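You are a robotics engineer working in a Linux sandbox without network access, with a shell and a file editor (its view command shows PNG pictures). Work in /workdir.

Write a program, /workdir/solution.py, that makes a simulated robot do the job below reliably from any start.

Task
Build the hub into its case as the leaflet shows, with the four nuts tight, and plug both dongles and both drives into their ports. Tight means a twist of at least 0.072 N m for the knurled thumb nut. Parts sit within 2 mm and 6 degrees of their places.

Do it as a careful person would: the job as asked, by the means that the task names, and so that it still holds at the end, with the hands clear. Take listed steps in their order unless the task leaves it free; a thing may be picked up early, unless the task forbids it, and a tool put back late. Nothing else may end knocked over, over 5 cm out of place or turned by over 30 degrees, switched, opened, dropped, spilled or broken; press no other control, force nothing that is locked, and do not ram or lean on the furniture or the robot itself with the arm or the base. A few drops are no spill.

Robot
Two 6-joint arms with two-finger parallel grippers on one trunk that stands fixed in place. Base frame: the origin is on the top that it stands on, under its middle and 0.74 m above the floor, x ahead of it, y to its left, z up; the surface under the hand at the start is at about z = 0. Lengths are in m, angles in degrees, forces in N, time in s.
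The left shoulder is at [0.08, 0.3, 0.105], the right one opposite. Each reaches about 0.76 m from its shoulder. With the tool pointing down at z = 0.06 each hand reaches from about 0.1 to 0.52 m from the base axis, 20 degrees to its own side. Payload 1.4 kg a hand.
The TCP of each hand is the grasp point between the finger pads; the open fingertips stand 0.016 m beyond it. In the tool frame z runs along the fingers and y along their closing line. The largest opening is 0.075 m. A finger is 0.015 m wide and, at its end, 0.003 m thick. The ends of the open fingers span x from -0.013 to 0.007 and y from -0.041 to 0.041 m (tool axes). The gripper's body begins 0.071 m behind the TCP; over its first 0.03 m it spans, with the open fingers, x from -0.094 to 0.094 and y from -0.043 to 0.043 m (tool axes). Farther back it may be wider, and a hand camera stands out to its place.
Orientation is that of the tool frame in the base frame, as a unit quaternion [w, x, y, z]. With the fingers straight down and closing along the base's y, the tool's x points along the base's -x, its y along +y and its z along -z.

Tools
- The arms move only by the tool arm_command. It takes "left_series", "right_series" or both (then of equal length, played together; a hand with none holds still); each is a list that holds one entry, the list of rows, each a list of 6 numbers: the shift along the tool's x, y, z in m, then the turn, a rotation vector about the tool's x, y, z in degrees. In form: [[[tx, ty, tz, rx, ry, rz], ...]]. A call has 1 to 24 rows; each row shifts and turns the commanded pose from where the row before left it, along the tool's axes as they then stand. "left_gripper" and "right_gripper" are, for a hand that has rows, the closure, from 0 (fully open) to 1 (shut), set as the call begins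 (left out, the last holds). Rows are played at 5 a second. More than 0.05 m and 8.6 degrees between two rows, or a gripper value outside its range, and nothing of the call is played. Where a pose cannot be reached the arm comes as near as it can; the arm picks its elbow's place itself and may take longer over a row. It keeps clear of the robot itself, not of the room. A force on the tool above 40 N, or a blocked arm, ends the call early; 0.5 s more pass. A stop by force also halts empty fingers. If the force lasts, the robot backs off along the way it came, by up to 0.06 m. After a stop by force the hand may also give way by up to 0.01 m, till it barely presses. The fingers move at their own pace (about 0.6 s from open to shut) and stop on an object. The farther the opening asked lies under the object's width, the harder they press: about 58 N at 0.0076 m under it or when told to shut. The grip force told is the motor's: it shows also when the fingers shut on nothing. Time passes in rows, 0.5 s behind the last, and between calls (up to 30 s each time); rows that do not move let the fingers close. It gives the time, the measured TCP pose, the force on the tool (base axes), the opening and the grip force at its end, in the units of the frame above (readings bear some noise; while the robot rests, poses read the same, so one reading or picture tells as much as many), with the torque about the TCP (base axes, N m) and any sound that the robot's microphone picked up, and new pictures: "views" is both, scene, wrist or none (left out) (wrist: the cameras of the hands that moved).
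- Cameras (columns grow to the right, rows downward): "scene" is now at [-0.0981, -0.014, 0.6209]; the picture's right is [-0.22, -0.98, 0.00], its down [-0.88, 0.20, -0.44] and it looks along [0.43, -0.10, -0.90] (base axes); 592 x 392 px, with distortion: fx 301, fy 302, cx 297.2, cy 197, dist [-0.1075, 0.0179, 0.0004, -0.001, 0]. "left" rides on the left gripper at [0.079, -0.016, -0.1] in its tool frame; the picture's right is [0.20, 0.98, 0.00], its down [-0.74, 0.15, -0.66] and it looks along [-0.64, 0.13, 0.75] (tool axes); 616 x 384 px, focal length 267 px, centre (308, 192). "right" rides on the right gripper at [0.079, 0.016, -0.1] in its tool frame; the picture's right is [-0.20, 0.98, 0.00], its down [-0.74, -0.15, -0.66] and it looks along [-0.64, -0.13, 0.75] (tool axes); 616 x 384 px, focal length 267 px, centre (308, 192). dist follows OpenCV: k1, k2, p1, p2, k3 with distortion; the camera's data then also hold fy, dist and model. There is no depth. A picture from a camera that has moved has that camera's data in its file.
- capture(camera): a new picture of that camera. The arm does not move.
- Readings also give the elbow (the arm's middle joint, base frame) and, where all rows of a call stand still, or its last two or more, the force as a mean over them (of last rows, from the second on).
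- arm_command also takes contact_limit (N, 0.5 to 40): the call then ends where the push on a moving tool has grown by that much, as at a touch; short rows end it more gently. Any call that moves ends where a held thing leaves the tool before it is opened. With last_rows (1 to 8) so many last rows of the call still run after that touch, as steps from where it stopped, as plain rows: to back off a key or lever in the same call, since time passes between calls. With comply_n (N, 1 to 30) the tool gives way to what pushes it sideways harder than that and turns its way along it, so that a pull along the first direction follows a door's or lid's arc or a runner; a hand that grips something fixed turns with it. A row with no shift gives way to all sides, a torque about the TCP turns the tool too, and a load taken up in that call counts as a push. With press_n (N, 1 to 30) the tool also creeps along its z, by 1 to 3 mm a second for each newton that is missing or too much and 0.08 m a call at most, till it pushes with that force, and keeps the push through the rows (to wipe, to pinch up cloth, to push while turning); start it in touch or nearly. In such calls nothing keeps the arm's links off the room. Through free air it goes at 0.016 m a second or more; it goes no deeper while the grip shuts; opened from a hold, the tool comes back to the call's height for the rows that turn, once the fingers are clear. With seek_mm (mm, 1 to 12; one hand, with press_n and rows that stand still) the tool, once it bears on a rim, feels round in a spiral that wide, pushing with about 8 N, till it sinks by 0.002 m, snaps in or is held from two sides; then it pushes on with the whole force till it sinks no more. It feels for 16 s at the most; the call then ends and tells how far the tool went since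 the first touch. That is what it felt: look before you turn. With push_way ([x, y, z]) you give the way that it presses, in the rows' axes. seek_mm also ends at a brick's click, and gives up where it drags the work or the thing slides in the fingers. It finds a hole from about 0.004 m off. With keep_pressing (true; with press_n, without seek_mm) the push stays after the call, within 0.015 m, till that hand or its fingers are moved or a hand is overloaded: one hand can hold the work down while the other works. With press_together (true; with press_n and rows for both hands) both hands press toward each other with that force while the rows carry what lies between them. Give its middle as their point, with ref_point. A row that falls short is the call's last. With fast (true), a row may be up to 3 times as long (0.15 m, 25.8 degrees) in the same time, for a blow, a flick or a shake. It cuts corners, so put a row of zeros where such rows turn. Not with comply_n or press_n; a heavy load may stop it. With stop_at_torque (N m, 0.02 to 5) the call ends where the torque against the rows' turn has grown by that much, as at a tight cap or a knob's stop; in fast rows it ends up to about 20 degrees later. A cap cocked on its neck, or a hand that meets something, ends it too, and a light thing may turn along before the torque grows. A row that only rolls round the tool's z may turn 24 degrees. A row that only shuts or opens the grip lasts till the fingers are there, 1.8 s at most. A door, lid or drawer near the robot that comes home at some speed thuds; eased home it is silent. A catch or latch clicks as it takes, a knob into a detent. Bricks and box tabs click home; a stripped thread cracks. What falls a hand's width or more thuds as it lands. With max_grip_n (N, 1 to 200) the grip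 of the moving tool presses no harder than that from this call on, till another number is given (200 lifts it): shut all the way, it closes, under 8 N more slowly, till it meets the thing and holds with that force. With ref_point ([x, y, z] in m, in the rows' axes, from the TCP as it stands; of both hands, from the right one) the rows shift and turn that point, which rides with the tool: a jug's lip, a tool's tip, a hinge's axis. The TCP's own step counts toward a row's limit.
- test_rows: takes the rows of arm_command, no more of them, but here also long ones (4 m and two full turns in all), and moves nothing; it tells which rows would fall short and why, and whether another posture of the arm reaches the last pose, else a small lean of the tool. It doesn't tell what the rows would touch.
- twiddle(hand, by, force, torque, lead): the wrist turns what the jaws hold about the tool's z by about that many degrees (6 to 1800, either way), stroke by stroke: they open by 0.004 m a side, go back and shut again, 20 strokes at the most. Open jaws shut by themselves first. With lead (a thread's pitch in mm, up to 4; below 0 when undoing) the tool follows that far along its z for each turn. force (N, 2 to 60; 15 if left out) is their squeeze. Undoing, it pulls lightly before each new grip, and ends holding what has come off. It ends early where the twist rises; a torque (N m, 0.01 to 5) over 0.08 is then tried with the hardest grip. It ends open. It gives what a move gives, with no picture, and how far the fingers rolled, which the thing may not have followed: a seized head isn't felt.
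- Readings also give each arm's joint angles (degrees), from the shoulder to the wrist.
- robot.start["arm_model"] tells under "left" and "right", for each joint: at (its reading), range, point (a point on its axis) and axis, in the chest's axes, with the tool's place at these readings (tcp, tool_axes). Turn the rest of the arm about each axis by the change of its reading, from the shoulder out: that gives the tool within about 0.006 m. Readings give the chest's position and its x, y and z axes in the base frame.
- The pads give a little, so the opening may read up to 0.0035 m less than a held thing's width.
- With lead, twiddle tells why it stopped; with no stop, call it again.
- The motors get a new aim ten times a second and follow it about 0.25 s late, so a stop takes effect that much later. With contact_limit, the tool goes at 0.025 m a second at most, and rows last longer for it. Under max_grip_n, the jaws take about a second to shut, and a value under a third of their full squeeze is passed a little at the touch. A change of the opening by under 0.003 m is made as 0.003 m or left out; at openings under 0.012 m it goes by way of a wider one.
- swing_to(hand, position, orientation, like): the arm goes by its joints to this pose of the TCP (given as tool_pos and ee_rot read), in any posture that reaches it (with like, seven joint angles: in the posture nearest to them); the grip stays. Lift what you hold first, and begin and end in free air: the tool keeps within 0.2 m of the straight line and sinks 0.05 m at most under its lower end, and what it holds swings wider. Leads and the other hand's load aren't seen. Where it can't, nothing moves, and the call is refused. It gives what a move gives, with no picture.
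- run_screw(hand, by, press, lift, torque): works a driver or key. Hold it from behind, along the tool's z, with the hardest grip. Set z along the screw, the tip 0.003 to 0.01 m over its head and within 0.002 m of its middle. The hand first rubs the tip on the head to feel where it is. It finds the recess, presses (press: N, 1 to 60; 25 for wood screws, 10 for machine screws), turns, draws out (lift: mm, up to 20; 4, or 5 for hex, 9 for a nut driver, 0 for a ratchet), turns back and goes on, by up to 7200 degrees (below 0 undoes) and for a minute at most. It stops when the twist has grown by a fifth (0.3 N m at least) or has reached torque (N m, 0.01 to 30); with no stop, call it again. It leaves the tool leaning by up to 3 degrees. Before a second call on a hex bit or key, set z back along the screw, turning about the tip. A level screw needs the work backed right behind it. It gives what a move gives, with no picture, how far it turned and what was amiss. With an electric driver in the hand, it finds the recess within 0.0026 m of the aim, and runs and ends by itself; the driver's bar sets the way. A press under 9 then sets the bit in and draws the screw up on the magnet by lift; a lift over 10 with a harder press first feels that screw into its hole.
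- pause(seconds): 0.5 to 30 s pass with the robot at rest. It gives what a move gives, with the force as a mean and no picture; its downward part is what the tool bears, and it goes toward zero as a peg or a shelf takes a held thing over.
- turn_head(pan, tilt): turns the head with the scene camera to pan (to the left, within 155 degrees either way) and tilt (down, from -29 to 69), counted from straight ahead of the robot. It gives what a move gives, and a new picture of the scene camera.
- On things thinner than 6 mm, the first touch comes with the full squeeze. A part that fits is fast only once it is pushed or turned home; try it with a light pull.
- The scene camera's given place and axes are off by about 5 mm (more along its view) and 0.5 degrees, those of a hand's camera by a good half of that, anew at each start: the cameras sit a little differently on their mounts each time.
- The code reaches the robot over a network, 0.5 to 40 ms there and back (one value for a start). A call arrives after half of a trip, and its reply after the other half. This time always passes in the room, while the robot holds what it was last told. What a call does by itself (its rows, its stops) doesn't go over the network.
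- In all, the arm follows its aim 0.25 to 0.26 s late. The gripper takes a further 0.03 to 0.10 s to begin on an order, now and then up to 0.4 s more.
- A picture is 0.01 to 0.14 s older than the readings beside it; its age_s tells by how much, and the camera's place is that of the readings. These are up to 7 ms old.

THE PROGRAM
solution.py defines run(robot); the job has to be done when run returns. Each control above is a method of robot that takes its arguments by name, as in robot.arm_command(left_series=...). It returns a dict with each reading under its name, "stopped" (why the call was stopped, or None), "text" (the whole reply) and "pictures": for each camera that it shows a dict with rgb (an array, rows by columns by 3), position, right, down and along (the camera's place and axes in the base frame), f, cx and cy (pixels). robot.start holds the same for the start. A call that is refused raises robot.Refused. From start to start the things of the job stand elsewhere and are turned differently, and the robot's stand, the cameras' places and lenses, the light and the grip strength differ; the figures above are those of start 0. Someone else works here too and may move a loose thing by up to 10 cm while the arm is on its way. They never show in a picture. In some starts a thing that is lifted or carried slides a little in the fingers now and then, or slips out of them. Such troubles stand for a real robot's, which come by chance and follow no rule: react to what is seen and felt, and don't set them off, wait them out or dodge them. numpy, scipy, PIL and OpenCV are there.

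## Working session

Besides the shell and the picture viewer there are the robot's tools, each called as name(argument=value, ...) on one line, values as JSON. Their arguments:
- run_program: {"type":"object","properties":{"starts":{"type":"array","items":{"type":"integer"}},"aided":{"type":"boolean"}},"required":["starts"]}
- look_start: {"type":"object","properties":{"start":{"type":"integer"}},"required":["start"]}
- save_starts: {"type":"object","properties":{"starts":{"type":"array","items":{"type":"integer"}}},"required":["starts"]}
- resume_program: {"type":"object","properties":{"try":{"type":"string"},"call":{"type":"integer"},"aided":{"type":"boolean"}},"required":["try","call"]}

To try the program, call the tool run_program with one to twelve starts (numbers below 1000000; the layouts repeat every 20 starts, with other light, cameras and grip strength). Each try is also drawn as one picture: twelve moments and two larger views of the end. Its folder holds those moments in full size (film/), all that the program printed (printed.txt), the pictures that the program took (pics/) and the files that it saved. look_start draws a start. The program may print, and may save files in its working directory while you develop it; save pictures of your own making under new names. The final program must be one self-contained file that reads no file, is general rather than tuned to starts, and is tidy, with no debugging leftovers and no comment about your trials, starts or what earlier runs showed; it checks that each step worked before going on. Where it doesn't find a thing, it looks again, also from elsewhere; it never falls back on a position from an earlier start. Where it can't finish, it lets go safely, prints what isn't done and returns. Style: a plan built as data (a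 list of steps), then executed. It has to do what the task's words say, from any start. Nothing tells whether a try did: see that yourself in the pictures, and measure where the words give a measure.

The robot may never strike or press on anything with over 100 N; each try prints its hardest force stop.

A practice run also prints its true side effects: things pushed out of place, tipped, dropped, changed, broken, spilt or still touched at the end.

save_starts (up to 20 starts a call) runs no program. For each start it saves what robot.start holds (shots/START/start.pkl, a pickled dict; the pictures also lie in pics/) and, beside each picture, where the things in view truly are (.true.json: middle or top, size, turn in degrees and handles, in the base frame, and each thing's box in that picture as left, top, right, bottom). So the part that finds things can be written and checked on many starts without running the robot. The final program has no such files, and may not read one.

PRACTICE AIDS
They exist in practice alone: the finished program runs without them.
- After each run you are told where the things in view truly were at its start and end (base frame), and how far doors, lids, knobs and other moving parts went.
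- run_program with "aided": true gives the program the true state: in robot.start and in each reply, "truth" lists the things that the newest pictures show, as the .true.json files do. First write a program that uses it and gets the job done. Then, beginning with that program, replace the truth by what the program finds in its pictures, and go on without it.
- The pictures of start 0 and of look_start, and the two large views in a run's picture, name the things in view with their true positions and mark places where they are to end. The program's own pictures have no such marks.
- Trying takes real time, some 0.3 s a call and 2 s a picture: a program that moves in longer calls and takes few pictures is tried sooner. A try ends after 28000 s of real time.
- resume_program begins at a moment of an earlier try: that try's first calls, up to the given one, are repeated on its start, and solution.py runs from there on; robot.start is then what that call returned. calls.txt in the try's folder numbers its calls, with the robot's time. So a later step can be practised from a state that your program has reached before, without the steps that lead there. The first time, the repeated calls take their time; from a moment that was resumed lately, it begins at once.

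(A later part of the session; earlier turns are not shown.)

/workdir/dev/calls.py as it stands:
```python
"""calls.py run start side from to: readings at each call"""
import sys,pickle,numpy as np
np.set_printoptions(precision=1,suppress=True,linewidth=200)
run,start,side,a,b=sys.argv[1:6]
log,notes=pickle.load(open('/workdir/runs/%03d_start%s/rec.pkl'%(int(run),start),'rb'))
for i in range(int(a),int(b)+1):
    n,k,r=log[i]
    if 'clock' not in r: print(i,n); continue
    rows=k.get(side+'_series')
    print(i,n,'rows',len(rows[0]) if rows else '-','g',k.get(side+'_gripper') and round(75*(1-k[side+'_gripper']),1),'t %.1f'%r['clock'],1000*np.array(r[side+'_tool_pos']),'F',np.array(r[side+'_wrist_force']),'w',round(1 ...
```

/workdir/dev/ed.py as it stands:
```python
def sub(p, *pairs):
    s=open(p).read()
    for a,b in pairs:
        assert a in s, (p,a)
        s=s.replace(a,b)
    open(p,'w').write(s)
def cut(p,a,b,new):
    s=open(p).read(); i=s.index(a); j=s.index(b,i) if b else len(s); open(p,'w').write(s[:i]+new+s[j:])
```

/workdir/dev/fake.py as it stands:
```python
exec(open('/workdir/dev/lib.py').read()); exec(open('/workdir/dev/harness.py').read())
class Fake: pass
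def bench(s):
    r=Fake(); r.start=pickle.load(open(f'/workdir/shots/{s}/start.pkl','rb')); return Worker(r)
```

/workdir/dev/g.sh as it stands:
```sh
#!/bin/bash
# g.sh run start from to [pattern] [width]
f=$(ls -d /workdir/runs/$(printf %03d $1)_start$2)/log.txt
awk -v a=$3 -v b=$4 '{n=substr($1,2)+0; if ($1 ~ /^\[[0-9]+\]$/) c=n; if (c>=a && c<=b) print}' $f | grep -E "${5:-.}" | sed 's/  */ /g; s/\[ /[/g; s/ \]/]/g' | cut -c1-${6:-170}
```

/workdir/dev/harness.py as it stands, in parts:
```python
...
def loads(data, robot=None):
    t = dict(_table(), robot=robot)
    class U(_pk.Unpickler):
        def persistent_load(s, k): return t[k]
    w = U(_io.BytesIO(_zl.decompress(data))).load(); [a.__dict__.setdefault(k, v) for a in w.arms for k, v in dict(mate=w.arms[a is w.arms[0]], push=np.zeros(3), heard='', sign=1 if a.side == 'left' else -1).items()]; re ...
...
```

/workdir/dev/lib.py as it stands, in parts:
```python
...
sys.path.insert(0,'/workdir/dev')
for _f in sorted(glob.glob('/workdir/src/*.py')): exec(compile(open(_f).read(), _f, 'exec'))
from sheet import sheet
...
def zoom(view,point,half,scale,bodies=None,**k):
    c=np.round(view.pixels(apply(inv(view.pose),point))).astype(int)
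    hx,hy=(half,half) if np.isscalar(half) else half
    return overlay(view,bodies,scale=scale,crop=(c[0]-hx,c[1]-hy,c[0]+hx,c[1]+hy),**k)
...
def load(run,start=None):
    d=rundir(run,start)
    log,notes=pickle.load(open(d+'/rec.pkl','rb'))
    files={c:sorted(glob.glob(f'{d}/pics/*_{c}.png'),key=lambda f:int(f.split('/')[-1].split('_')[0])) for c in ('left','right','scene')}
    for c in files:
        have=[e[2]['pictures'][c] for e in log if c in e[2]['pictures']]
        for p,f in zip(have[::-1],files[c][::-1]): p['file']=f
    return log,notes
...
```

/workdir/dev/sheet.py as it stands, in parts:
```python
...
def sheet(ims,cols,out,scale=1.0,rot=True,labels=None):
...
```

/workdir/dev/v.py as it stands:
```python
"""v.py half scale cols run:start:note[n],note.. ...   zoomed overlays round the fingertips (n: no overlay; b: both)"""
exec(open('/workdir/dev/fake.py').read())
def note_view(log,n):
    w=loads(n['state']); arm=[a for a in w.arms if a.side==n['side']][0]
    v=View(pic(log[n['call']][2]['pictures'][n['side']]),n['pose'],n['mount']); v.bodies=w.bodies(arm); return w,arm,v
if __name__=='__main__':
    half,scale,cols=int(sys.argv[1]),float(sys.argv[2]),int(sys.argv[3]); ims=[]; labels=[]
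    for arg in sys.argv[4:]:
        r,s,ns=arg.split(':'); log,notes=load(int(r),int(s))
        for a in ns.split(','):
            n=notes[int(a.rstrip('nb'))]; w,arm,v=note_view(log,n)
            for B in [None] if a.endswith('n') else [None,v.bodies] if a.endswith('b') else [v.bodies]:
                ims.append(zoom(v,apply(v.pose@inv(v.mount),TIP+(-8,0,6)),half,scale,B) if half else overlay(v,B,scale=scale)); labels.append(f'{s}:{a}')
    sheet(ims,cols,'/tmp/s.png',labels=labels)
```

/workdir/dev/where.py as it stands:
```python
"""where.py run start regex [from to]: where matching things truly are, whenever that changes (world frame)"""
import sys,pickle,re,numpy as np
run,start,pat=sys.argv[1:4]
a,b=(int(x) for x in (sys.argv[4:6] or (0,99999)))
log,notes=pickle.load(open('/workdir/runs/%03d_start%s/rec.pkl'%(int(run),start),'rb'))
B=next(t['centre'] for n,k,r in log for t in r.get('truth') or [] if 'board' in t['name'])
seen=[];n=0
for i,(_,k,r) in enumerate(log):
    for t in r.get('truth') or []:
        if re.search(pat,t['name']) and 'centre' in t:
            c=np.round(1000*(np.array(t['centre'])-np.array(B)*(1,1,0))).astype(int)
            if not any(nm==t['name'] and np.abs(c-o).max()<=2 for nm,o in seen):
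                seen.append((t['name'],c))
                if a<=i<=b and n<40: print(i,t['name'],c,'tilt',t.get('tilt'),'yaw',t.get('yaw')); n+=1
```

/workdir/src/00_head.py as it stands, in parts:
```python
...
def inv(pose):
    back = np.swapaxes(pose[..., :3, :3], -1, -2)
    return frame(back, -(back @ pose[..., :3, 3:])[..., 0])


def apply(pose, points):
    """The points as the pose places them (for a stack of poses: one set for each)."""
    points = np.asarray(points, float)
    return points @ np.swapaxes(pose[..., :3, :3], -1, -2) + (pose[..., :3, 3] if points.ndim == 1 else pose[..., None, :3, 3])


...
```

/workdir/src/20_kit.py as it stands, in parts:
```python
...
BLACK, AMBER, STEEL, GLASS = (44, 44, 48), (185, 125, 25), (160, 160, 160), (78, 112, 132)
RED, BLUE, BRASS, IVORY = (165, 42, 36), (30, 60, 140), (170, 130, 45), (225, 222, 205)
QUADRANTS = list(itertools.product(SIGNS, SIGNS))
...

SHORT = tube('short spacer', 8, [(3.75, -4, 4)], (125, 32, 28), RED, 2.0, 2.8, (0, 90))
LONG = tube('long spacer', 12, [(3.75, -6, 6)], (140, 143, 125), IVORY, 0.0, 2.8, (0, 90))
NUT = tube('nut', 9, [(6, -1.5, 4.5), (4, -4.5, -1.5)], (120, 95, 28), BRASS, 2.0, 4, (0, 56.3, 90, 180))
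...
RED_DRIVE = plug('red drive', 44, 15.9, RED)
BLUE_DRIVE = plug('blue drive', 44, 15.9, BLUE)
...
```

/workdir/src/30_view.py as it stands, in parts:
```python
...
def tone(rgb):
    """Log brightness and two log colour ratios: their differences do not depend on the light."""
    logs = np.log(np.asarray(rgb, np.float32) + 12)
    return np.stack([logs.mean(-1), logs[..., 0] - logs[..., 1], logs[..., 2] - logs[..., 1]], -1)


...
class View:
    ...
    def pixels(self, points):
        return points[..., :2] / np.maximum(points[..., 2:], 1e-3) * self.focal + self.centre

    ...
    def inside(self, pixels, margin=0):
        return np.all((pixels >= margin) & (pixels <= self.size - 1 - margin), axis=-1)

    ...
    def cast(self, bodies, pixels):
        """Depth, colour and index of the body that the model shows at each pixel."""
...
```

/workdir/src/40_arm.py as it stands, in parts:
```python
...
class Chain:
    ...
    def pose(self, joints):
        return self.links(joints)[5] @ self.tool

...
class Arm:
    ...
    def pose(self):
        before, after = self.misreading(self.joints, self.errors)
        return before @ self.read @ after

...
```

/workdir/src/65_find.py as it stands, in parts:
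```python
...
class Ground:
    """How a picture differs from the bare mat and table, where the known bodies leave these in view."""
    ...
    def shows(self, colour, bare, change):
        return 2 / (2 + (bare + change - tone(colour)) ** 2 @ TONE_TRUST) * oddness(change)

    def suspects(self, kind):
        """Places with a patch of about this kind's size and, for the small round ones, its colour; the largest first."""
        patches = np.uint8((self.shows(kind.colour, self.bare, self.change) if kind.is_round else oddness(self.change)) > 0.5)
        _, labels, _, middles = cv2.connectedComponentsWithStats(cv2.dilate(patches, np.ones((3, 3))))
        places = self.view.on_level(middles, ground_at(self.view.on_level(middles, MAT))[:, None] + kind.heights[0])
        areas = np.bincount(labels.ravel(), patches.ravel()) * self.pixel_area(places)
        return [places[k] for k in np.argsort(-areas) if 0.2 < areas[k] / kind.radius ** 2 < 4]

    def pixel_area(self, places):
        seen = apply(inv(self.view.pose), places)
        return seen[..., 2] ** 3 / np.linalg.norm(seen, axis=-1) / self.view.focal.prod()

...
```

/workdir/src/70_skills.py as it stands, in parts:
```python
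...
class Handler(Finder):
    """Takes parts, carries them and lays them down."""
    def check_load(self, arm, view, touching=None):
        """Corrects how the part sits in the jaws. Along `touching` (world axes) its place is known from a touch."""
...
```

run_program(starts=[22,26,34,35,20,23], aided=true)

```text
start 22: the program ran to its end; ended at 303 s after 188 calls; force stops 0; side effects: none; picture: runs/035_start22/film.png
truly, at the start (base frame, m): soldered hub middle [0.321, 0.08, 0.028], turned -90.0 degrees; case cover middle [0.321, -0.19, 0.026], turned -90.0 degrees; knurled thumb nut middle [0.463, -0.164, 0.015], turned -32.0 degrees; knurled thumb nut middle [0.439, 0.161, 0.015], turned 110.0 degrees; short dongle middle [0.399, 0.055, 0.023], turned -90.0 degrees; long drive middle [0.387, -0.21, 0.023], turned -90.0 degrees; short dongle middle [0.399, -0.165, 0.023], turned -90.0 degrees; long drive middle [0.387, 0.1, 0.023], turned -90.0 degrees; yellow towel middle [0.311, 0.331, 0.022], its own corners [[0.363, 0.442, 0.007], [0.267, 0.43, 0.001], [0.25, 0.373, 0.009], [0.389, 0.239, 0.001]], 20% lying open; case bottom middle [0.311, -0.055, 0.043], turned -90.0 degrees; case kit board middle [0.321, -0.055, 0.015], turned -90.0 degrees; hub case leaflet middle [0.597, -0.032, 0.133], turned -90.0 degrees; teal t-shirt middle [0.268, -0.629, 0.046], its own corners (two of the hem, then the upper outer ends) [[0.169, -0.586, 0.002], [0.201, -0.605, 0.001], [0.171, -0.669, 0.03], [0.171, -0.654, 0.004]], the middle of its top edge [0.326, -0.65, 0.078], 12% lying open
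truly, at the end (base frame, m): soldered hub middle [0.321, 0.08, 0.028], turned -90.0 degrees; case cover middle [0.321, -0.19, 0.026], turned -90.0 degrees; short spacer middle [0.203, 0.049, 0.02], turned -86.0 degrees; short spacer middle [0.209, 0.093, 0.013], turned -20.0 degrees; long spacer middle [0.146, 0.08, 0.006], turned -125.0 degrees; long spacer middle [0.251, -0.04, 0.016], turned -44.0 degrees; short spacer middle [0.215, -0.191, 0.013], turned -49.0 degrees; knurled thumb nut middle [0.463, -0.164, 0.015], turned -32.0 degrees; knurled thumb nut middle [0.37, -0.049, 0.015], turned 147.0 degrees; knurled thumb nut middle [0.439, 0.161, 0.015], turned 110.0 degrees; knurled thumb nut middle [0.438, 0.032, 0.015], turned -108.0 degrees; short dongle middle [0.399, 0.055, 0.023], turned -90.0 degrees; long drive middle [0.387, -0.21, 0.023], turned -90.0 degrees; short dongle middle [0.399, -0.165, 0.023], turned -90.0 degrees; long drive middle [0.387, 0.1, 0.023], turned -90.0 degrees; case bottom middle [0.311, -0.055, 0.043], turned -90.0 degrees
[188] ENDED the right arm did not get through

start 26: the program ran to its end; ended at 100 s after 55 calls; force stops 0; side effects: hc low3 is still touched; picture: runs/035_start26/film.png
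truly, at the start (base frame, m): soldered hub middle [0.371, 0.18, 0.028], turned -90.0 degrees; case cover middle [0.371, -0.09, 0.026], turned -90.0 degrees; knurled thumb nut middle [0.489, 0.065, 0.015], turned 50.0 degrees; knurled thumb nut middle [0.41, 0.129, 0.015], turned -80.0 degrees; knurled thumb nut middle [0.503, 0.11, 0.015], turned 29.0 degrees; short dongle middle [0.449, 0.155, 0.023], turned -90.0 degrees; long drive middle [0.437, -0.11, 0.023], turned -90.0 degrees; short dongle middle [0.449, -0.065, 0.023], turned -90.0 degrees; long drive middle [0.437, 0.2, 0.023], turned -90.0 degrees; yellow towel middle [0.361, 0.431, 0.022], its own corners [[0.413, 0.542, 0.007], [0.317, 0.53, 0.001], [0.3, 0.473, 0.009], [0.439, 0.339, 0.001]], 20% lying open; teal t-shirt middle [0.318, -0.529, 0.046], its own corners (two of the hem, then the upper outer ends) [[0.219, -0.486, 0.002], [0.251, -0.505, 0.001], [0.221, -0.569, 0.03], [0.221, -0.554, 0.004]], the middle of its top edge [0.376, -0.55, 0.078], 12% lying open; case bottom middle [0.361, 0.045, 0.043], turned -90.0 degrees; case kit board middle [0.371, 0.045, 0.015], turned -90.0 degrees; hub case leaflet middle [0.65, 0.035, 0.133], turned -90.0 degrees
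truly, at the end (base frame, m): soldered hub middle [0.371, 0.18, 0.028], turned -90.0 degrees; case cover middle [0.371, -0.09, 0.026], turned -90.0 degrees; short spacer middle [0.256, 0.15, 0.019], turned -90.0 degrees; long spacer middle [0.159, 0.094, 0.006], turned -178.0 degrees; short spacer middle [0.256, 0.186, 0.019], turned -90.0 degrees; long spacer middle [0.156, 0.006, 0.006], turned -95.0 degrees; short spacer middle [0.256, -0.06, 0.019], turned -90.0 degrees; long spacer middle [0.198, 0.205, 0.006], turned 129.0 degrees; short spacer middle [0.256, -0.096, 0.02], turned -87.0 degrees; long spacer middle [0.299, -0.096, 0.021], turned -90.0 degrees; knurled thumb nut middle [0.489, 0.065, 0.015], turned 50.0 degrees; knurled thumb nut middle [0.5, 0.016, 0.015], turned -55.0 degrees; knurled thumb nut middle [0.41, 0.129, 0.015], turned -80.0 degrees; short dongle middle [0.449, 0.155, 0.023], turned -90.0 degrees; long drive middle [0.437, -0.11, 0.023], turned -90.0 degrees; short dongle middle [0.449, -0.065, 0.023], turned -90.0 degrees
[55] ENDED the right arm did not get through

start 34: the program ran to its end; ended at 110 s after 62 calls; force stops 0; side effects: none; picture: runs/035_start34/film.png
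truly, at the start (base frame, m): soldered hub middle [0.371, 0.13, 0.028], turned -90.0 degrees; case cover middle [0.371, -0.14, 0.026], turned -90.0 degrees; knurled thumb nut middle [0.501, -0.167, 0.015], turned 68.0 degrees; knurled thumb nut middle [0.373, 0.188, 0.015], turned -108.0 degrees; short dongle middle [0.449, 0.105, 0.023], turned -90.0 degrees; long drive middle [0.437, -0.16, 0.023], turned -90.0 degrees; short dongle middle [0.449, -0.115, 0.023], turned -90.0 degrees; long drive middle [0.437, 0.15, 0.023], turned -90.0 degrees; yellow towel middle [0.361, 0.381, 0.022], its own corners [[0.413, 0.492, 0.007], [0.317, 0.48, 0.001], [0.3, 0.423, 0.009], [0.439, 0.289, 0.001]], 20% lying open; teal t-shirt middle [0.318, -0.579, 0.046], its own corners (two of the hem, then the upper outer ends) [[0.219, -0.536, 0.002], [0.251, -0.555, 0.001], [0.221, -0.619, 0.03], [0.221, -0.604, 0.004]], the middle of its top edge [0.376, -0.6, 0.078], 12% lying open; case bottom middle [0.361, -0.005, 0.043], turned -90.0 degrees; hub case leaflet middle [0.645, -0.106, 0.133], turned -91.0 degrees; case kit board middle [0.371, -0.005, 0.015], turned -90.0 degrees
truly, at the end (base frame, m): soldered hub middle [0.371, 0.13, 0.028], turned -90.0 degrees; case cover middle [0.371, -0.14, 0.026], turned -90.0 degrees; short spacer middle [0.256, 0.1, 0.019], turned -90.0 degrees; long spacer middle [0.313, 0.128, 0.016], turned -151.0 degrees; short spacer middle [0.256, 0.136, 0.019], turned -90.0 degrees; long spacer middle [0.32, 0.074, 0.016], turned -159.0 degrees; short spacer middle [0.256, -0.11, 0.019], turned -90.0 degrees; long spacer middle [0.275, -0.008, 0.016], turned -105.0 degrees; short spacer middle [0.266, -0.14, 0.013], turned 23.0 degrees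; long spacer middle [0.226, -0.183, 0.016], turned -46.0 degrees; knurled thumb nut middle [0.417, -0.039, 0.015], turned -144.0 degrees; knurled thumb nut middle [0.432, 0.024, 0.015], turned -69.0 degrees; knurled thumb nut middle [0.501, -0.167, 0.015], turned 68.0 degrees; knurled thumb nut middle [0.373, 0.188, 0.015], turned -107.0 degrees; short dongle middle [0.449, 0.105, 0.023], turned -90.0 degrees; long drive middle [0.437, -0.16, 0.023], turned -90.0 degrees
[62] ENDED the right arm did not get through

start 35: the program ran to its end; ended at 133 s after 78 calls; force stops 0; side effects: none; picture: runs/035_start35/film.png
truly, at the start (base frame, m): soldered hub middle [0.371, 0.13, 0.028], turned -90.0 degrees; case cover middle [0.371, -0.14, 0.026], turned -90.0 degrees; knurled thumb nut middle [0.402, 0.197, 0.015], turned -92.0 degrees; knurled thumb nut middle [0.442, -0.081, 0.015], turned -90.0 degrees; short dongle middle [0.449, 0.105, 0.023], turned -90.0 degrees; long drive middle [0.437, -0.16, 0.023], turned -90.0 degrees; short dongle middle [0.449, -0.115, 0.023], turned -90.0 degrees; long drive middle [0.437, 0.15, 0.023], turned -90.0 degrees; yellow towel middle [0.361, 0.381, 0.022], its own corners [[0.413, 0.492, 0.007], [0.317, 0.48, 0.001], [0.3, 0.423, 0.009], [0.439, 0.289, 0.001]], 20% lying open; teal t-shirt middle [0.318, -0.579, 0.046], its own corners (two of the hem, then the upper outer ends) [[0.219, -0.536, 0.002], [0.251, -0.555, 0.001], [0.221, -0.619, 0.03], [0.221, -0.604, 0.004]], the middle of its top edge [0.376, -0.6, 0.078], 12% lying open; case bottom middle [0.361, -0.005, 0.043], turned -90.0 degrees; case kit board middle [0.371, -0.005, 0.015], turned -90.0 degrees; hub case leaflet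 middle [0.642, 0.01, 0.133], turned -92.0 degrees
truly, at the end (base frame, m): soldered hub middle [0.371, 0.13, 0.028], turned -90.0 degrees; case cover middle [0.371, -0.14, 0.026], turned -90.0 degrees; short spacer middle [0.256, 0.1, 0.019], turned -90.0 degrees; long spacer middle [0.177, -0.046, 0.006], turned -70.0 degrees; short spacer middle [0.256, 0.136, 0.019], turned -90.0 degrees; long spacer middle [0.292, -0.028, 0.016], turned -114.0 degrees; short spacer middle [0.256, -0.11, 0.019], turned -90.0 degrees; long spacer middle [0.255, -0.052, 0.016], turned 0.0 degrees; short spacer middle [0.253, -0.16, 0.013], turned 126.0 degrees; long spacer middle [0.215, -0.128, 0.007], turned 61.0 degrees; knurled thumb nut middle [0.328, 0.051, 0.015], turned -49.0 degrees; knurled thumb nut middle [0.442, -0.081, 0.015], turned -90.0 degrees; knurled thumb nut middle [0.358, -0.057, 0.015], turned -107.0 degrees; short dongle middle [0.449, 0.105, 0.023], turned -90.0 degrees; long drive middle [0.437, -0.16, 0.023], turned -90.0 degrees; short dongle middle [0.449, -0.115, 0.023], turned -90.0 degrees
[78] ENDED the right arm did not get through

start 20: the program ran to its end; ended at 197 s after 113 calls; force stops 0; side effects: none; picture: runs/035_start20/film.png
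truly, at the start (base frame, m): soldered hub middle [0.321, 0.18, 0.028], turned -90.0 degrees; case cover middle [0.321, -0.09, 0.026], turned -90.0 degrees; knurled thumb nut middle [0.37, 0.03, 0.015], turned 173.0 degrees; knurled thumb nut middle [0.428, 0.233, 0.015], turned 5.0 degrees; knurled thumb nut middle [0.335, 0.091, 0.015], turned 38.0 degrees; knurled thumb nut middle [0.441, 0.162, 0.015], turned -59.0 degrees; short dongle middle [0.399, 0.155, 0.023], turned -90.0 degrees; long drive middle [0.387, -0.11, 0.023], turned -90.0 degrees; short dongle middle [0.399, -0.065, 0.023], turned -90.0 degrees; long drive middle [0.387, 0.2, 0.023], turned -90.0 degrees; yellow towel middle [0.311, 0.431, 0.022], its own corners [[0.363, 0.542, 0.007], [0.267, 0.53, 0.001], [0.25, 0.473, 0.009], [0.389, 0.339, 0.001]], 20% lying open; teal t-shirt middle [0.268, -0.529, 0.046], its own corners (two of the hem, then the upper outer ends) [[0.169, -0.486, 0.002], [0.201, -0.505, 0.001], [0.171, -0.569, 0.03], [0.171, -0.554, 0.004]], the middle of its top edge [0.326, -0.55, 0.078], 12% lying open; case bottom middle [0.311, 0.045, 0.043], turned -90.0 degrees; case kit board middle [0.321, 0.045, 0.015], turned -90.0 degrees; hub case leaflet middle [0.593, 0.047, 0.133], turned -91.0 degrees
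truly, at the end (base frame, m): soldered hub middle [0.321, 0.18, 0.028], turned -90.0 degrees; case cover middle [0.321, -0.09, 0.026], turned -90.0 degrees; short spacer middle [0.205, -0.067, 0.013], turned -7.0 degrees; long spacer middle [0.207, -0.085, 0.013], turned 150.0 degrees; short spacer middle [0.215, -0.087, 0.014], turned -72.0 degrees; long spacer middle [0.185, -0.108, 0.016], turned 136.0 degrees; knurled thumb nut middle [0.37, 0.03, 0.015], turned 173.0 degrees; knurled thumb nut middle [0.335, 0.091, 0.015], turned 38.0 degrees; long drive middle [0.387, -0.11, 0.023], turned -90.0 degrees; short dongle middle [0.399, -0.065, 0.023], turned -90.0 degrees; case bottom middle [0.311, 0.045, 0.043], turned -90.0 degrees; teal t-shirt middle [0.268, -0.529, 0.046], its own corners (two of the hem, then the upper outer ends) [[0.169, -0.486, 0.002], [0.201, -0.505, 0.001], [0.171, -0.569, 0.03], [0.171, -0.554, 0.004]], the middle of its top edge [0.326, -0.55, 0.078], 12% lying open; case kit board middle [0.321, 0.045, 0.015], turned -90.0 degrees; hub case leaflet middle [0.593, 0.047, 0.133], turned -91.0 degrees
[113] ENDED the left arm did not get through

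start 23: the program ran to its end; ended at 324 s after 205 calls; force stops 0; side effects: none; picture: runs/035_start23/film.png
truly, at the start (base frame, m): soldered hub middle [0.371, 0.08, 0.028], turned -90.0 degrees; case cover middle [0.371, -0.19, 0.026], turned -90.0 degrees; knurled thumb nut middle [0.389, -0.108, 0.015], turned -18.0 degrees; short dongle middle [0.449, 0.055, 0.023], turned -90.0 degrees; long drive middle [0.437, -0.21, 0.023], turned -90.0 degrees; short dongle middle [0.449, -0.165, 0.023], turned -90.0 degrees; long drive middle [0.437, 0.1, 0.023], turned -90.0 degrees; yellow towel middle [0.361, 0.331, 0.022], its own corners [[0.413, 0.442, 0.007], [0.317, 0.43, 0.001], [0.3, 0.373, 0.009], [0.439, 0.239, 0.001]], 20% lying open; case bottom middle [0.361, -0.055, 0.043], turned -90.0 degrees; case kit board middle [0.371, -0.055, 0.015], turned -90.0 degrees; teal t-shirt middle [0.318, -0.629, 0.046], its own corners (two of the hem, then the upper outer ends) [[0.219, -0.586, 0.002], [0.251, -0.605, 0.001], [0.221, -0.669, 0.03], [0.221, -0.654, 0.004]], the middle of its top edge [0.376, -0.65, 0.078], 12% lying open; hub case leaflet middle [0.64, -0.036, 0.133], turned -89.0 degrees
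truly, at the end (base frame, m): soldered hub middle [0.371, 0.08, 0.028], turned -90.0 degrees; case cover middle [0.371, -0.19, 0.026], turned -90.0 degrees; short spacer middle [0.26, 0.057, 0.013], turned -23.0 degrees; short spacer middle [0.264, 0.08, 0.013], turned -129.0 degrees; long spacer middle [0.243, 0.018, 0.016], turned 45.0 degrees; short spacer middle [0.262, -0.15, 0.013], turned 105.0 degrees; long spacer middle [0.277, -0.025, 0.016], turned 68.0 degrees; short spacer middle [0.263, -0.19, 0.013], turned -50.0 degrees; knurled thumb nut middle [0.389, -0.108, 0.015], turned -18.0 degrees; knurled thumb nut middle [0.528, -0.218, 0.006], turned 72.0 degrees; knurled thumb nut middle [0.415, -0.027, 0.015], turned -59.0 degrees; knurled thumb nut middle [0.366, 0.045, 0.015], turned -178.0 degrees; short dongle middle [0.449, 0.055, 0.023], turned -90.0 degrees; long drive middle [0.437, -0.21, 0.023], turned -90.0 degrees; short dongle middle [0.449, -0.165, 0.023], turned -90.0 degrees; long drive middle [0.437, 0.1, 0.023], turned -90.0 degrees
```

```bash
cd /workdir && for s in 22 26 34 35 20 23; do echo == $s; dev/g.sh 35 $s 0 999 "RES|!" 130; done
```

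```text
== 22
[51] RES 10-5.8 moved 0.32 before 1.61 shift -0.92 6.0 48.5 Fz -0.9 -4.64
[57] RES p6.5 moved 0.06 before -2.07 shift -1.13 6.9 6.0 Fz -1.2 -4.52
[65] RES shut10 moved 0.0 before 2.34 shift -2.02 1.6 57.8 Fz -5.7 0.83
[77] RES p6.5 moved 0.63 before 2.22 shift -0.9 6.9 3.7 Fz -1.9 -6.01
[85] RES shut10 moved 0.91 before 1.49 shift -0.28 6.1 13.3 Fz -1.6 -4.24
[92] RES p5.8 moved 0.0 before 0.86 shift 0.27 5.0 0.1 Fz -1.4 -3.92
[100] RES shut4 moved 0.0 before -2.12 shift -1.9 2.1 6.3 Fz -5.3 -0.09
[112] RES p6.5 moved 0.5 before -0.53 shift 0.55 7.3 4.7 Fz -0.2 -1.37
[120] RES p4.7 moved 1.57 before 2.45 shift -2.54 7.0 13.2 Fz -2.1 -0.25
[129] RES 10-5.8 moved 1.58 before -1.22 shift 0.67 6.3 44.1 Fz -3.5 -0.5
[137] RES p5.8 moved 1.57 before 2.49 shift -2.58 6.3 44.0 Fz -4.5 -0.74
[145] RES shut4 moved 1.5 before 1.14 shift -1.49 7.3 4.7 Fz -2.2 -2.23
[153] RES shut10 moved 1.53 before -0.87 shift 0.34 6.3 42.8 Fz -3.2 -1.49
[167] RES shut10 moved 0.58 before 2.31 shift -0.48 6.1 30.0 Fz -1.5 -3.52
[175] RES p6.5 moved 0.95 before -1.66 shift -0.86 6.9 3.9 Fz -1.3 -4.81
[182] RES p4.7 moved 0.0 before 0.16 shift -0.08 3.7 0.0 Fz -1.1 -1.81
[188] ! arm_command stopped in row 4 (right hand): the held thing left the tool; the commanded pose is now the measured one ['stop
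== 26
[51] RES p5.8 moved 0.4 before 3.07 shift -1.59 6.3 47.4 Fz -0.8 -3.66
[55] ! arm_command stopped in row 1 (right hand): the held thing left the tool; the commanded pose is now the measured one ['stopp
== 34
[49] RES p6.5 moved 0.64 before 2.41 shift -0.84 6.8 5.0 Fz -0.1 -4.7
[56] RES 10-5.8 moved 0.65 before -1.6 shift -0.51 5.9 50.3 Fz -1.7 -3.63
[62] ! arm_command stopped in row 4 (right hand): the held thing left the tool; the commanded pose is now the measured one ['stopp
== 35
[50] RES p6.5 moved 0.5 before 2.15 shift -1.15 7.0 6.1 Fz -0.4 -3.85
[57] RES p5.8 moved 1.02 before -1.47 shift -1.39 6.2 43.8 Fz 0.1 -5.08
[65] RES shut10 moved 0.3 before -0.35 shift 0.11 6.2 28.9 Fz -4.6 -0.67
[73] RES p4.7 moved 0.27 before -2.62 shift -0.33 7.0 12.8 Fz -3.9 -0.7
[78] ! arm_command stopped in row 4 (right hand): the held thing left the tool; the commanded pose is now the measured one ['stopp
== 20
[51] RES shut4 moved 0.27 before 1.17 shift -0.08 6.0 35.3 Fz -0.5 -5.26
[58] RES 10-5.8 moved 7.38 before -2.22 shift -0.66 5.8 0.5 Fz -0.3 -5.19
[66] RES shut10 moved 7.31 before -1.66 shift -1.37 2.2 12.6 Fz -6.1 0.54
[82] RES p6.5 moved 0.43 before 0.96 shift -0.65 6.8 4.4 Fz -1.1 -2.6
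[89] RES p5.8 moved 0.12 before 1.5 shift -0.6 6.8 6.8 Fz -1.2 -3.86
[98] RES 10-5.8 moved 0.0 before -2.43 shift -2.15 6.0 0.1 Fz -0.1 -4.09
[106] RES p4.7 moved 0.0 before 1.6 shift -0.31 3.8 0.7 Fz -1.6 -3.7
[113] ! arm_command stopped in row 4 (left hand): the held thing left the tool; the commanded pose is now the measured one ['stopp
== 23
[46] RES p5.8 moved 0.53 before -1.85 shift -0.85 6.0 44.1 Fz -1.5 -4.2
[53] RES shut4 moved 0.55 before -1.27 shift -0.84 6.0 30.2 Fz -1.7 -4.29
[61] RES p4.7 moved 0.0 before 1.68 shift -0.73 4.2 0.1 Fz -1.5 -3.99
[68] RES 10-5.8 moved 0.0 before 0.84 shift 0.0 5.7 0.1 Fz -2.8 -4.35
[74] RES p6.5 moved 0.0 before 0.84 shift 0.0 7.3 0.0 Fz -0.4 -4.56
[80] RES shut10 moved 0.0 before -1.13 shift -0.68 2.3 10.7 Fz -6.1 -0.41
[92] RES shut4 moved 0.74 before 2.06 shift -0.83 6.8 5.8 Fz -0.2 -5.8
[99] RES shut10 moved 0.0 before 2.16 shift -0.98 2.3 18.2 Fz -5.9 -0.12
[112] RES p4.7 moved 0.57 before -0.88 shift -0.66 6.2 45.2 Fz -1.3 -3.34
[121] RES 10-5.8 moved 0.31 before 3.71 shift -1.4 6.0 42.9 Fz 0.0 -4.3
[129] RES p5.8 moved 0.0 before -0.02 shift 0.02 6.0 0.0 Fz -1.1 -2.62
[135] RES shut4 moved 0.0 before 2.95 shift -1.19 2.1 51.5 Fz -1.5 -0.46
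[142] RES p6.5 moved 0.0 before -1.01 shift -0.14 6.8 0.1 Fz -0.4 -3.04
[150] RES shut10 moved 0.0 before -1.24 shift -1.5 2.3 12.1 Fz -2.9 -0.7
[164] RES p4.7 moved 0.64 before 3.61 shift -0.57 6.0 46.2 Fz -0.3 -4.37
[172] RES p5.8 moved 1.17 before -1.19 shift -0.78 6.0 43.5 Fz -1.0 -3.2
[179] RES p6.5 moved 0.3 before 1.76 shift -0.33 6.8 4.6 Fz -1.6 -2.82
[186] RES shut10 moved 1.17 before 1.42 shift 1.31 8.3 27.9 Fz -3.6 -0.18
[195] RES 10-5.8 moved 4.91 before 1.14 shift 1.27 8.6 19.5 Fz -3.5 -0.06
[203] RES shut4 moved 5.1 before 1.19 shift 0.33 8.3 33.6 Fz -1.2 0.55
```

```bash
cd /workdir && python dev/calls.py 34 26 left 245 252 | cut -c1-150;  python dev/calls.py 34 35 right 302 309 | cut -c1-150; dev/g.sh 34 26 251 460 "identify" 170 | head;  dev/g.sh 34 35 308 760 "identify|RETRY" 170 | head -14; python dev/where.py 34 35 "short spacer|board" | head -20
cat > /tmp/lift.py <<'E'
import pickle,glob,re,numpy as np
out={}
for d in sorted(glob.glob('/workdir/runs/03[24]_*')):
    log,notes=pickle.load(open(d+'/rec.pkl','rb'))
    L=open(d+'/log.txt').read().split('\n')
    for i,l in enumerate(L):
        m=re.match(r'\[(\d+)\]\s+pick (.*?) (left|right) ',l)
        if m:
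            for k in L[i+1:i+14]:
                if 'TROUBLE' in k: break
                q=re.match(r'\[(\d+)\]\s+load',k)
                if q:
                    c=int(q.group(1)); r=log[c+1][2]; S=m.group(3)
                    out.setdefault(m.group(2),[]).append((round(1000*(r[S+'_tool_pos'][2]-log[c-1][2][S+'_tool_pos'][2]),1),r[S+'_wrist_force'][2])); break
for k,v in out.items(): print(k,len(v),sorted(v)[:22 if 'short' in k else 5],sorted(v)[len(v)//2])
E
python /tmp/lift.py
```

```text
245 arm_command rows 11 g None t 583.1 [ 256.  -101.    39.2] F [0.5 0.8 0.3] w 14.3 0.0 
246 arm_command rows 1 g 4.7 t 584.3 [ 256.2 -100.4   38.6] F [ 4.5 -9.1  2. ] w 5.9 58.1 
247 arm_command rows 1 g 4.7 t 585.5 [ 255.3 -100.7   38. ] F [ 0.8 -0.2  0.5] w 6.6 15.5 
248 arm_command rows 3 g None t 586.6 [ 255.3 -100.7   37.8] F [ 0.3 -2.   2.4] w 6.6 15.0 
249 capture
250 arm_command rows 6 g None t 588.6 [254.6 -99.3  39.9] F [-1.9  5.2 -5.2] w 6.6 15.4 
251 arm_command rows 15 g None t 591.1 [328.6 -28.8  69.5] F [ 0.7 -0.9 -0.6] w 3.8 0.1 
252 arm_command rows 2 g None t 592.0 [328.6 -28.8  69.5] F [ 0.4 -0.2  0.8] w 3.8 0.0 
302 arm_command rows 11 g None t 748.0 [ 253.2 -105.6   35.4] F [-0.5 -0.6  0.1] w 16.0 0.1 
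303 arm_command rows 1 g 4.7 t 749.1 [ 253.9 -105.5   35.5] F [3.9 4.4 1.6] w 6.2 53.3 
304 arm_command rows 1 g 4.7 t 750.3 [ 253.9 -105.6   35.4] F [ 0.  -0.3  1.3] w 6.7 13.8 
305 arm_command rows 3 g None t 751.4 [ 254.1 -105.6   35.1] F [ 1.4 -0.1  2.4] w 6.7 13.8 
306 capture
307 arm_command rows 6 g None t 753.4 [ 253.6 -107.3   39.2] F [ 0.4  2.5 -4.4] w 6.7 14.7 
308 arm_command rows 23 g None t 755.9 [274.9 -79.7  59.6] F [ 1.   1.5 -0.2] w 4.2 0.1 
309 arm_command rows 2 g None t 756.8 [274.8 -79.6  59.5] F [-0.1  0.5  1.6] w 4.2 0.0 
[308] RETRY the short spacer has slipped out of the fingers
[412] RETRY the short spacer sticks where it is
[543] RETRY the short spacer is not to be found
[645] RETRY the short spacer is not to be found
[747] RETRY the short spacer is not to be found
0 case kit board [ 0  0 15] tilt 0 yaw -90.0
10 short spacer [-115  105   19] tilt 0 yaw -90.0
10 short spacer [-115  141   19] tilt 0 yaw -90.0
15 short spacer [-115 -141   19] tilt 0 yaw -90.0
33 short spacer [-115 -105   19] tilt 0 yaw -90.0
167 short spacer [-116 -142   33] tilt 1 yaw -90.0
168 short spacer [-32 -25  74] tilt 0 yaw 15.0
171 short spacer [-32 -24  70] tilt 0 yaw 15.0
172 short spacer [-34 -24  67] tilt 0 yaw 16.0
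175 short spacer [-34 -22  64] tilt 1 yaw 16.0
180 short spacer [-34 -23  56] tilt 0 yaw 15.0
181 short spacer [-34 -23  37] tilt 0 yaw 15.0
197 short spacer [-115  105   22] tilt 1 yaw -90.0
197 short spacer [-115  141   22] tilt 1 yaw -90.0
197 short spacer [-114 -106   24] tilt 1 yaw -90.0
280 short spacer [-118 -105   21] tilt 5 yaw -36.0
377 short spacer [-116  142   33] tilt 2 yaw -106.0
378 short spacer [-34  23  74] tilt 2 yaw 134.0
381 short spacer [-35  23  70] tilt 2 yaw 133.0
382 short spacer [-34  23  67] tilt 2 yaw 133.0
short spacer 91 [(2.1, -5.2), (2.6, -10.0), (3.3, -10.8), (3.3, -9.5), (3.9, -7.9), (4.1, -4.4), (4.2, -9.0), (4.3, -9.7), (4.9, -9.5), (5.0, -8.5), (5.1, -10.7), (5.1, -9.4), (5.2, -12.2), (5.4, -9.6), (5.7, -9.6), (5.8, -13.1), (6.9, -9.7), (11.0, -0.8), (11.2, -2.2), (11.4, -1.4), (11.5, -1.6), (11.6, -1.7)] (13.7, -1.4)
hub 15 [(10.6, -2.8), (11.3, -2.2), (11.4, -1.4), (11.5, -2.2), (11.5, -1.2)] (12.8, -1.4)
long spacer 70 [(5.2, -2.8), (11.0, -1.6), (11.4, -0.7), (11.6, -1.1), (11.7, -1.8)] (13.9, -1.5)
cover 13 [(11.6, -2.4), (12.2, -4.6), (12.2, -3.6), (12.7, -1.7), (13.1, -1.4)] (13.4, -2.2)
nut 66 [(6.8, -1.3), (8.1, -1.4), (8.2, -1.3), (9.5, -1.0), (9.6, -1.6)] (12.8, -2.6)
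dongle 26 [(9.4, -1.3), (10.2, -1.3), (10.5, -4.2), (11.0, -1.5), (11.1, -1.9)] (12.3, -1.9)
red drive 18 [(10.7, -1.3), (11.1, -0.9), (11.2, -3.3), (11.3, -2.8), (11.3, -1.0)] (12.8, -2.4)
blue drive 15 [(11.1, 1.1), (11.9, -0.9), (12.3, -2.4), (12.4, -1.3), (12.4, -1.2)] (13.3, -1.6)
```

```bash
cd /workdir && export OMP_NUM_THREADS=1; dev/g.sh 34 35 412 545 "." 120 | grep -v "look" | head; cat > /tmp/d.py <<'E'
exec(open('/workdir/dev/v.py').read().rsplit("\nif __"+"name__",1)[0])
log,notes=load(34,35)
ims=[]
for k,n in enumerate(notes):
    if 490<n['call']<545:
        w,arm,v=note_view(log,n); P=np.array([-118,-105,21.])
        px=v.pixels(apply(inv(v.pose),P))
        if v.inside(px,10):
            g=Ground(v); s=g.suspects(SHORT)
            print(k,n['call'],px,np.linalg.norm(P-v.pose[:3,3]),[q for q in s],[ (kk.name,p) for kk,p in w.missing],[p.pose[:3,3] for p in w.loose if p.kind is SHORT])
            if len(ims)<4: ims.append(zoom(v,P,25,5,None))
sheet(ims,4,'/tmp/s.png')
E
python /tmp/d.py | cut -c1-220
```

```text
[412] grip 14.2 14.3 0.1
[412] TROUBLE in pick : the short spacer sticks where it is
[412] RETRY the short spacer sticks where it is
[465] pick short spacer left [-114.43 104.96 19.] lean 0.0 yaw,tilt [-120. 10.] -> [13.4 -23.4 35.5] [-45. 10.] merit -4
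[468] locate short spacer note 170 share 0.81 n 44 [-115.13 105.57 19.] [-0.7 0.62 0. 0. 0. 0.]
[475] grip 4.7 6.2 32.6
[477] load note 172 share 0.52 n 26 [1.16 -0.01 13.52] [-0.28 -0.46 0.02 0.17 -0.1 -0.]
[481] load note 174 share 0.59 n 26 [1.19 -0.02 13.55] [0.01 0.03 -0.03 0.1 -0.06 0.]
[484] approached [0.03 -0.06 0.23] trim [-0.89 1.72 -0.15]
[484] peck 0.0 0.0
177 493 [187.8  238.15] 213.7622930435189 [] [('short spacer', array([-92.48, -79.48,  41.7 ]))] []
178 496 [328.56  77.49] 209.208023750489 [] [('short spacer', array([-92.48, -79.48,  41.7 ]))] []
179 498 [273.84 125.59] 214.2858550255168 [] [('short spacer', array([-92.48, -79.48,  41.7 ]))] []
180 501 [507.46 280.49] 258.34438310525707 [] [('short spacer', array([-92.48, -79.48,  41.7 ]))] []
181 504 [189.85  66.49] 209.16450808414763 [] [('short spacer', array([-92.48, -79.48,  41.7 ]))] []
182 506 [434.17 116.53] 242.45845835942848 [] [('short spacer', array([-92.48, -79.48,  41.7 ]))] []
183 508 [ 35.9  132.23] 248.45215055814307 [] [('short spacer', array([-92.48, -79.48,  41.7 ]))] []
184 510 [371.8   27.99] 162.3941537986209 [] [('short spacer', array([-92.48, -79.48,  41.7 ]))] []
185 512 [130.03 171.95] 318.57860471795954 [] [('short spacer', array([-92.48, -79.48,  41.7 ]))] []
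186 515 [440.27 114.04] 236.84759806841942 [] [('short spacer', array([-92.48, -79.48,  41.7 ]))] []
187 518 [368.93 164.33] 246.99852327453033 [] [('short spacer', array([-92.48, -79.48,  41.7 ]))] []
188 520 [434.81 151.07] 220.82705521534876 [] [('short spacer', array([-92.48, -79.48,  41.7 ]))] []
189 522 [112.7  165.24] 341.416035067437 [] [('short spacer', array([-92.48, -79.48,  41.7 ]))] []
190 525 [193.29 126.48] 196.74023018286303 [] [('short spacer', array([-92.48, -79.48,  41.7 ]))] []
191 527 [295.03 166.23] 276.1541572563731 [] [('short spacer', array([-92.48, -79.48,  41.7 ]))] []
192 529 [357.3  155.27] 242.52268998662373 [] [('short spacer', array([-92.48, -79.48,  41.7 ]))] []
193 531 [167.47  95.92] 235.41100071770177 [] [('short spacer', array([-92.48, -79.48,  41.7 ]))] []
194 533 [439.75 113.47] 235.7342683764967 [] [('short spacer', array([-92.48, -79.48,  41.7 ]))] []
195 536 [252.58 134.39] 228.66777666000397 [] [('short spacer', array([-92.48, -79.48,  41.7 ]))] []
196 538 [275.44 131.6 ] 211.7160640144035 [] [('short spacer', array([-92.48, -79.48,  41.7 ]))] []
197 540 [433.64 118.43] 234.6381682417461 [] [('short spacer', array([-92.48, -79.48,  41.7 ]))] []
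198 543 [295.38 168.07] 277.48841510780403 [] [('short spacer', array([-92.48, -79.48,  41.7 ]))] []
```

```bash
cd /workdir && export OMP_NUM_THREADS=1; cat > /tmp/d.py <<'E'
exec(open('/workdir/dev/v.py').read().rsplit("\nif __"+"name__",1)[0])
log,notes=load(34,35)
for k in (177,178,179,184,190):
    w,arm,v=note_view(log,notes[k]); P=np.array([-118,-105,21.]); g=Ground(v); kind=SHORT
    px=v.pixels(apply(inv(v.pose),P)).astype(int); sl=np.s_[px[1]-15:px[1]+15,px[0]-15:px[0]+15]
    sh=g.shows(kind.colour,g.bare,g.change)[sl]; t=(g.bare+g.change)[sl]; red=t[...,1]>0.3
    print(k,(sh>0.5).sum()*g.pixel_area(P),sh.max(),red.sum()*g.pixel_area(P),np.median(t[red],0),tone(RED),tone((125,32,28)),np.median(v.rgb[sl][red],0),np.median(v.rgb[sl][g.open[sl]>0],0))
E
python /tmp/d.py | cut -c1-220
```

```text
177 0.0 0.21011055186089686 15.040520365027232 [ 4.55  0.57 -0.17] [ 4.35  1.19 -0.12] [ 4.13  1.14 -0.1 ] [128.   74.   73.5] [ 92. 133. 124.]
178 0.0 0.2853349455986925 22.795115568207365 [ 4.43  0.66 -0.21] [ 4.35  1.19 -0.12] [ 4.13  1.14 -0.1 ] [137.   72.   68.5] [ 99.  141.  132.5]
179 0.0 0.33277005042385954 30.632165085835197 [ 4.51  0.64 -0.2 ] [ 4.35  1.19 -0.12] [ 4.13  1.14 -0.1 ] [110.  55.  53.] [ 78. 110. 103.]
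184 0.0 0.2772871867769595 16.631613060282934 [ 4.46  0.73 -0.19] [ 4.35  1.19 -0.12] [ 4.13  1.14 -0.1 ] [119.  56.  54.] [ 77. 108. 101.]
190 0.0 0.12605071139012275 14.540024765255817 [ 4.77  0.41 -0.13] [ 4.35  1.19 -0.12] [ 4.13  1.14 -0.1 ] [169. 110. 113.] [101. 145. 136.]
```

View /tmp/s.png

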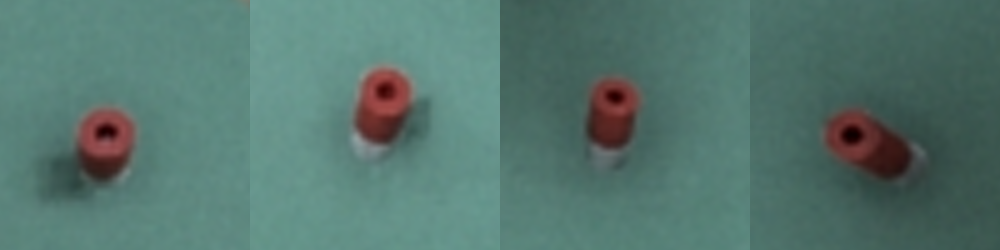

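```bash
cd /workdir && export OMP_NUM_THREADS=1; cat > dev/colours.py <<'E'
exec(open('/workdir/dev/v.py').read().rsplit("\nif __"+"name__",1)[0])
out={}
for s in (22,23,26,29,31,20,30,34,35,37):
    log,notes=load(34,s); mine={}
    for n in notes[8:30:2]:
        w,arm,v=note_view(log,n)
        parts=[p for p in w.loose if p.kind not in (LONG,NUT)]
        v.bodies=[b for b in v.bodies if b not in parts]; g=Ground(v)
        px=np.indices(v.size,dtype=float).T; d,c,o=v.cast(parts+v.bodies,px.reshape(-1,2)); c=c.reshape(px.shape[:2]+(3,)); o=o.reshape(px.shape[:2])
        for i,p in enumerate(parts):
            if np.linalg.norm(p.pose[:3,3]-v.pose[:3,3])>260: continue
            for col in np.unique(c[o==i],axis=0):
                m=cv2.erode(np.uint8((o==i)&np.all(c==col,-1)),np.ones((3,3)))&(g.open>0)
                if m.sum()>8: mine.setdefault((p.kind.name,tuple(col.astype(int))),[]).append(np.median((g.bare+g.change)[m>0],0))
    for k,t in mine.items(): out.setdefault(k,[]).append(np.median(t,0))
def rgb(t):
    G=t[0]-(t[1]+t[2])/3; return np.exp([G+t[1],G,G+t[2]])-12
for k,t in sorted(out.items()): print(k[0],[int(x) for x in k[1]],len(t),'model',tone(k[1]),'seen',np.median(t,0),'sd',np.std(t,0),'rgb',rgb(np.median(t,0)).round())
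E
python dev/colours.py
```

```text
blue drive [30, 60, 140] 9 model [ 4.35 -0.54  0.75] seen [ 4.73 -0.42  0.36] sd [0.13 0.04 0.03] rgb [ 64. 104. 155.]
blue drive [160, 160, 160] 9 model [5.15 0.   0.  ] seen [ 5.07 -0.11 -0.11] sd [0.1  0.02 0.01] rgb [141. 159. 141.]
cover [78, 112, 132] 10 model [ 4.76 -0.32  0.15] seen [ 4.75 -0.32 -0.03] sd [0.01 0.02 0.01] rgb [ 83. 118. 115.]
dongle [44, 44, 48] 10 model [4.05 0.   0.07] seen [ 4.24 -0.11 -0.1 ] sd [0.08 0.02 0.01] rgb [55. 62. 55.]
dongle [160, 160, 160] 10 model [5.15 0.   0.  ] seen [ 5.07 -0.11 -0.11] sd [0.11 0.02 0.01] rgb [142. 159. 141.]
hub [160, 160, 160] 10 model [5.15 0.   0.  ] seen [ 5.24 -0.1  -0.11] sd [0.08 0.01 0.01] rgb [171. 190. 168.]
hub [185, 125, 25] 10 model [ 4.6   0.36 -1.31] seen [ 4.68  0.14 -0.83] sd [0.05 0.02 0.2 ] rgb [145. 124.  47.]
red drive [160, 160, 160] 10 model [5.15 0.   0.  ] seen [ 5.1  -0.1  -0.11] sd [0.17 0.07 0.03] rgb [149. 165. 146.]
red drive [165, 42, 36] 10 model [ 4.35  1.19 -0.12] seen [ 4.6   0.78 -0.17] sd [0.07 0.05 0.01] rgb [166.  69.  57.]
short spacer [57, 14, 12] 8 model [ 3.56  0.98 -0.08] seen [ 3.34  0.81 -0.17] sd [0.56 0.41 0.04] rgb [39. 11.  7.]
short spacer [125, 32, 28] 9 model [ 4.13  1.14 -0.1 ] seen [ 4.    0.6  -0.25] sd [0.17 0.09 0.01] rgb [76. 37. 26.]
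short spacer [165, 42, 36] 10 model [ 4.35  1.19 -0.12] seen [ 4.57  0.68 -0.19] sd [0.08 0.3  0.02] rgb [149.  70.  56.]
```

```bash
cd /workdir && export OMP_NUM_THREADS=1; cat > /tmp/e.py <<'E'
exec(open('/workdir/dev/ed.py').read())
S='/workdir/src/'
sub(S+'20_kit.py',("RED, BLUE, BRASS, IVORY = (165, 42, 36), (30, 60, 140)","RED, BLUE, BRASS, IVORY = (158, 66, 55), (48, 82, 140)"),("(125, 32, 28), RED","(112, 46, 38), RED"))
E
cat > dev/refit.py <<'E'
"""refit.py run kindname: refits recorded load/locate notes with the present colours"""
exec(open('/workdir/dev/v.py').read().rsplit("\nif __"+"name__",1)[0])
import glob
res={}
for d in sorted(glob.glob('/workdir/runs/%03d_start*'%int(sys.argv[1]))):
    s=int(d.split('start')[1]); log,notes=load(int(sys.argv[1]),s); cnt={}
    for n in notes:
        if n['tag']=='load':
            w=loads(n['state']); arm=[a for a in w.arms if a.side==n['side']][0]; K=arm.load.kind
            if K not in (SHORT,RED_DRIVE,BLUE_DRIVE) or cnt.get(K,0)>=7: continue
            cnt[K]=cnt.get(K,0)+1
            w,arm,v=note_view(log,n); arm.load.solids=K.shaded; p=arm.load.pose
            f=Handler.check_load(w,arm,v); res.setdefault(K.name,[]).append((f.share,len(f.good),*(arm.load.pose-p)[:3,3]))
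for k,r in res.items():
    r=np.array(r); print(k,len(r),'mean',r.mean(0),'sd',r.std(0),'share pct',np.percentile(r[:,0],[5,20]))
E
python dev/refit.py 34; python /tmp/e.py; python dev/refit.py 34
```

```text
short spacer 70 mean [ 0.48 25.61 -0.01  0.   -0.01] sd [0.14 2.13 0.03 0.01 0.03] share pct [0.29 0.36]
red drive 24 mean [ 0.82 78.5  -0.03 -0.    0.03] sd [ 0.13 11.87  0.02  0.02  0.03] share pct [0.64 0.74]
blue drive 22 mean [ 0.72 79.45 -0.02  0.01  0.02] sd [ 0.15 12.87  0.02  0.03  0.03] share pct [0.49 0.59]
short spacer 70 mean [ 0.55 25.71 -0.01  0.   -0.01] sd [0.15 2.09 0.03 0.02 0.05] share pct [0.34 0.45]
red drive 24 mean [ 0.84 79.83 -0.04  0.    0.03] sd [ 0.11 11.49  0.02  0.03  0.05] share pct [0.73 0.79]
blue drive 22 mean [ 0.78 79.32 -0.03  0.01  0.03] sd [ 0.14 13.07  0.02  0.04  0.04] share pct [0.53 0.67]
```

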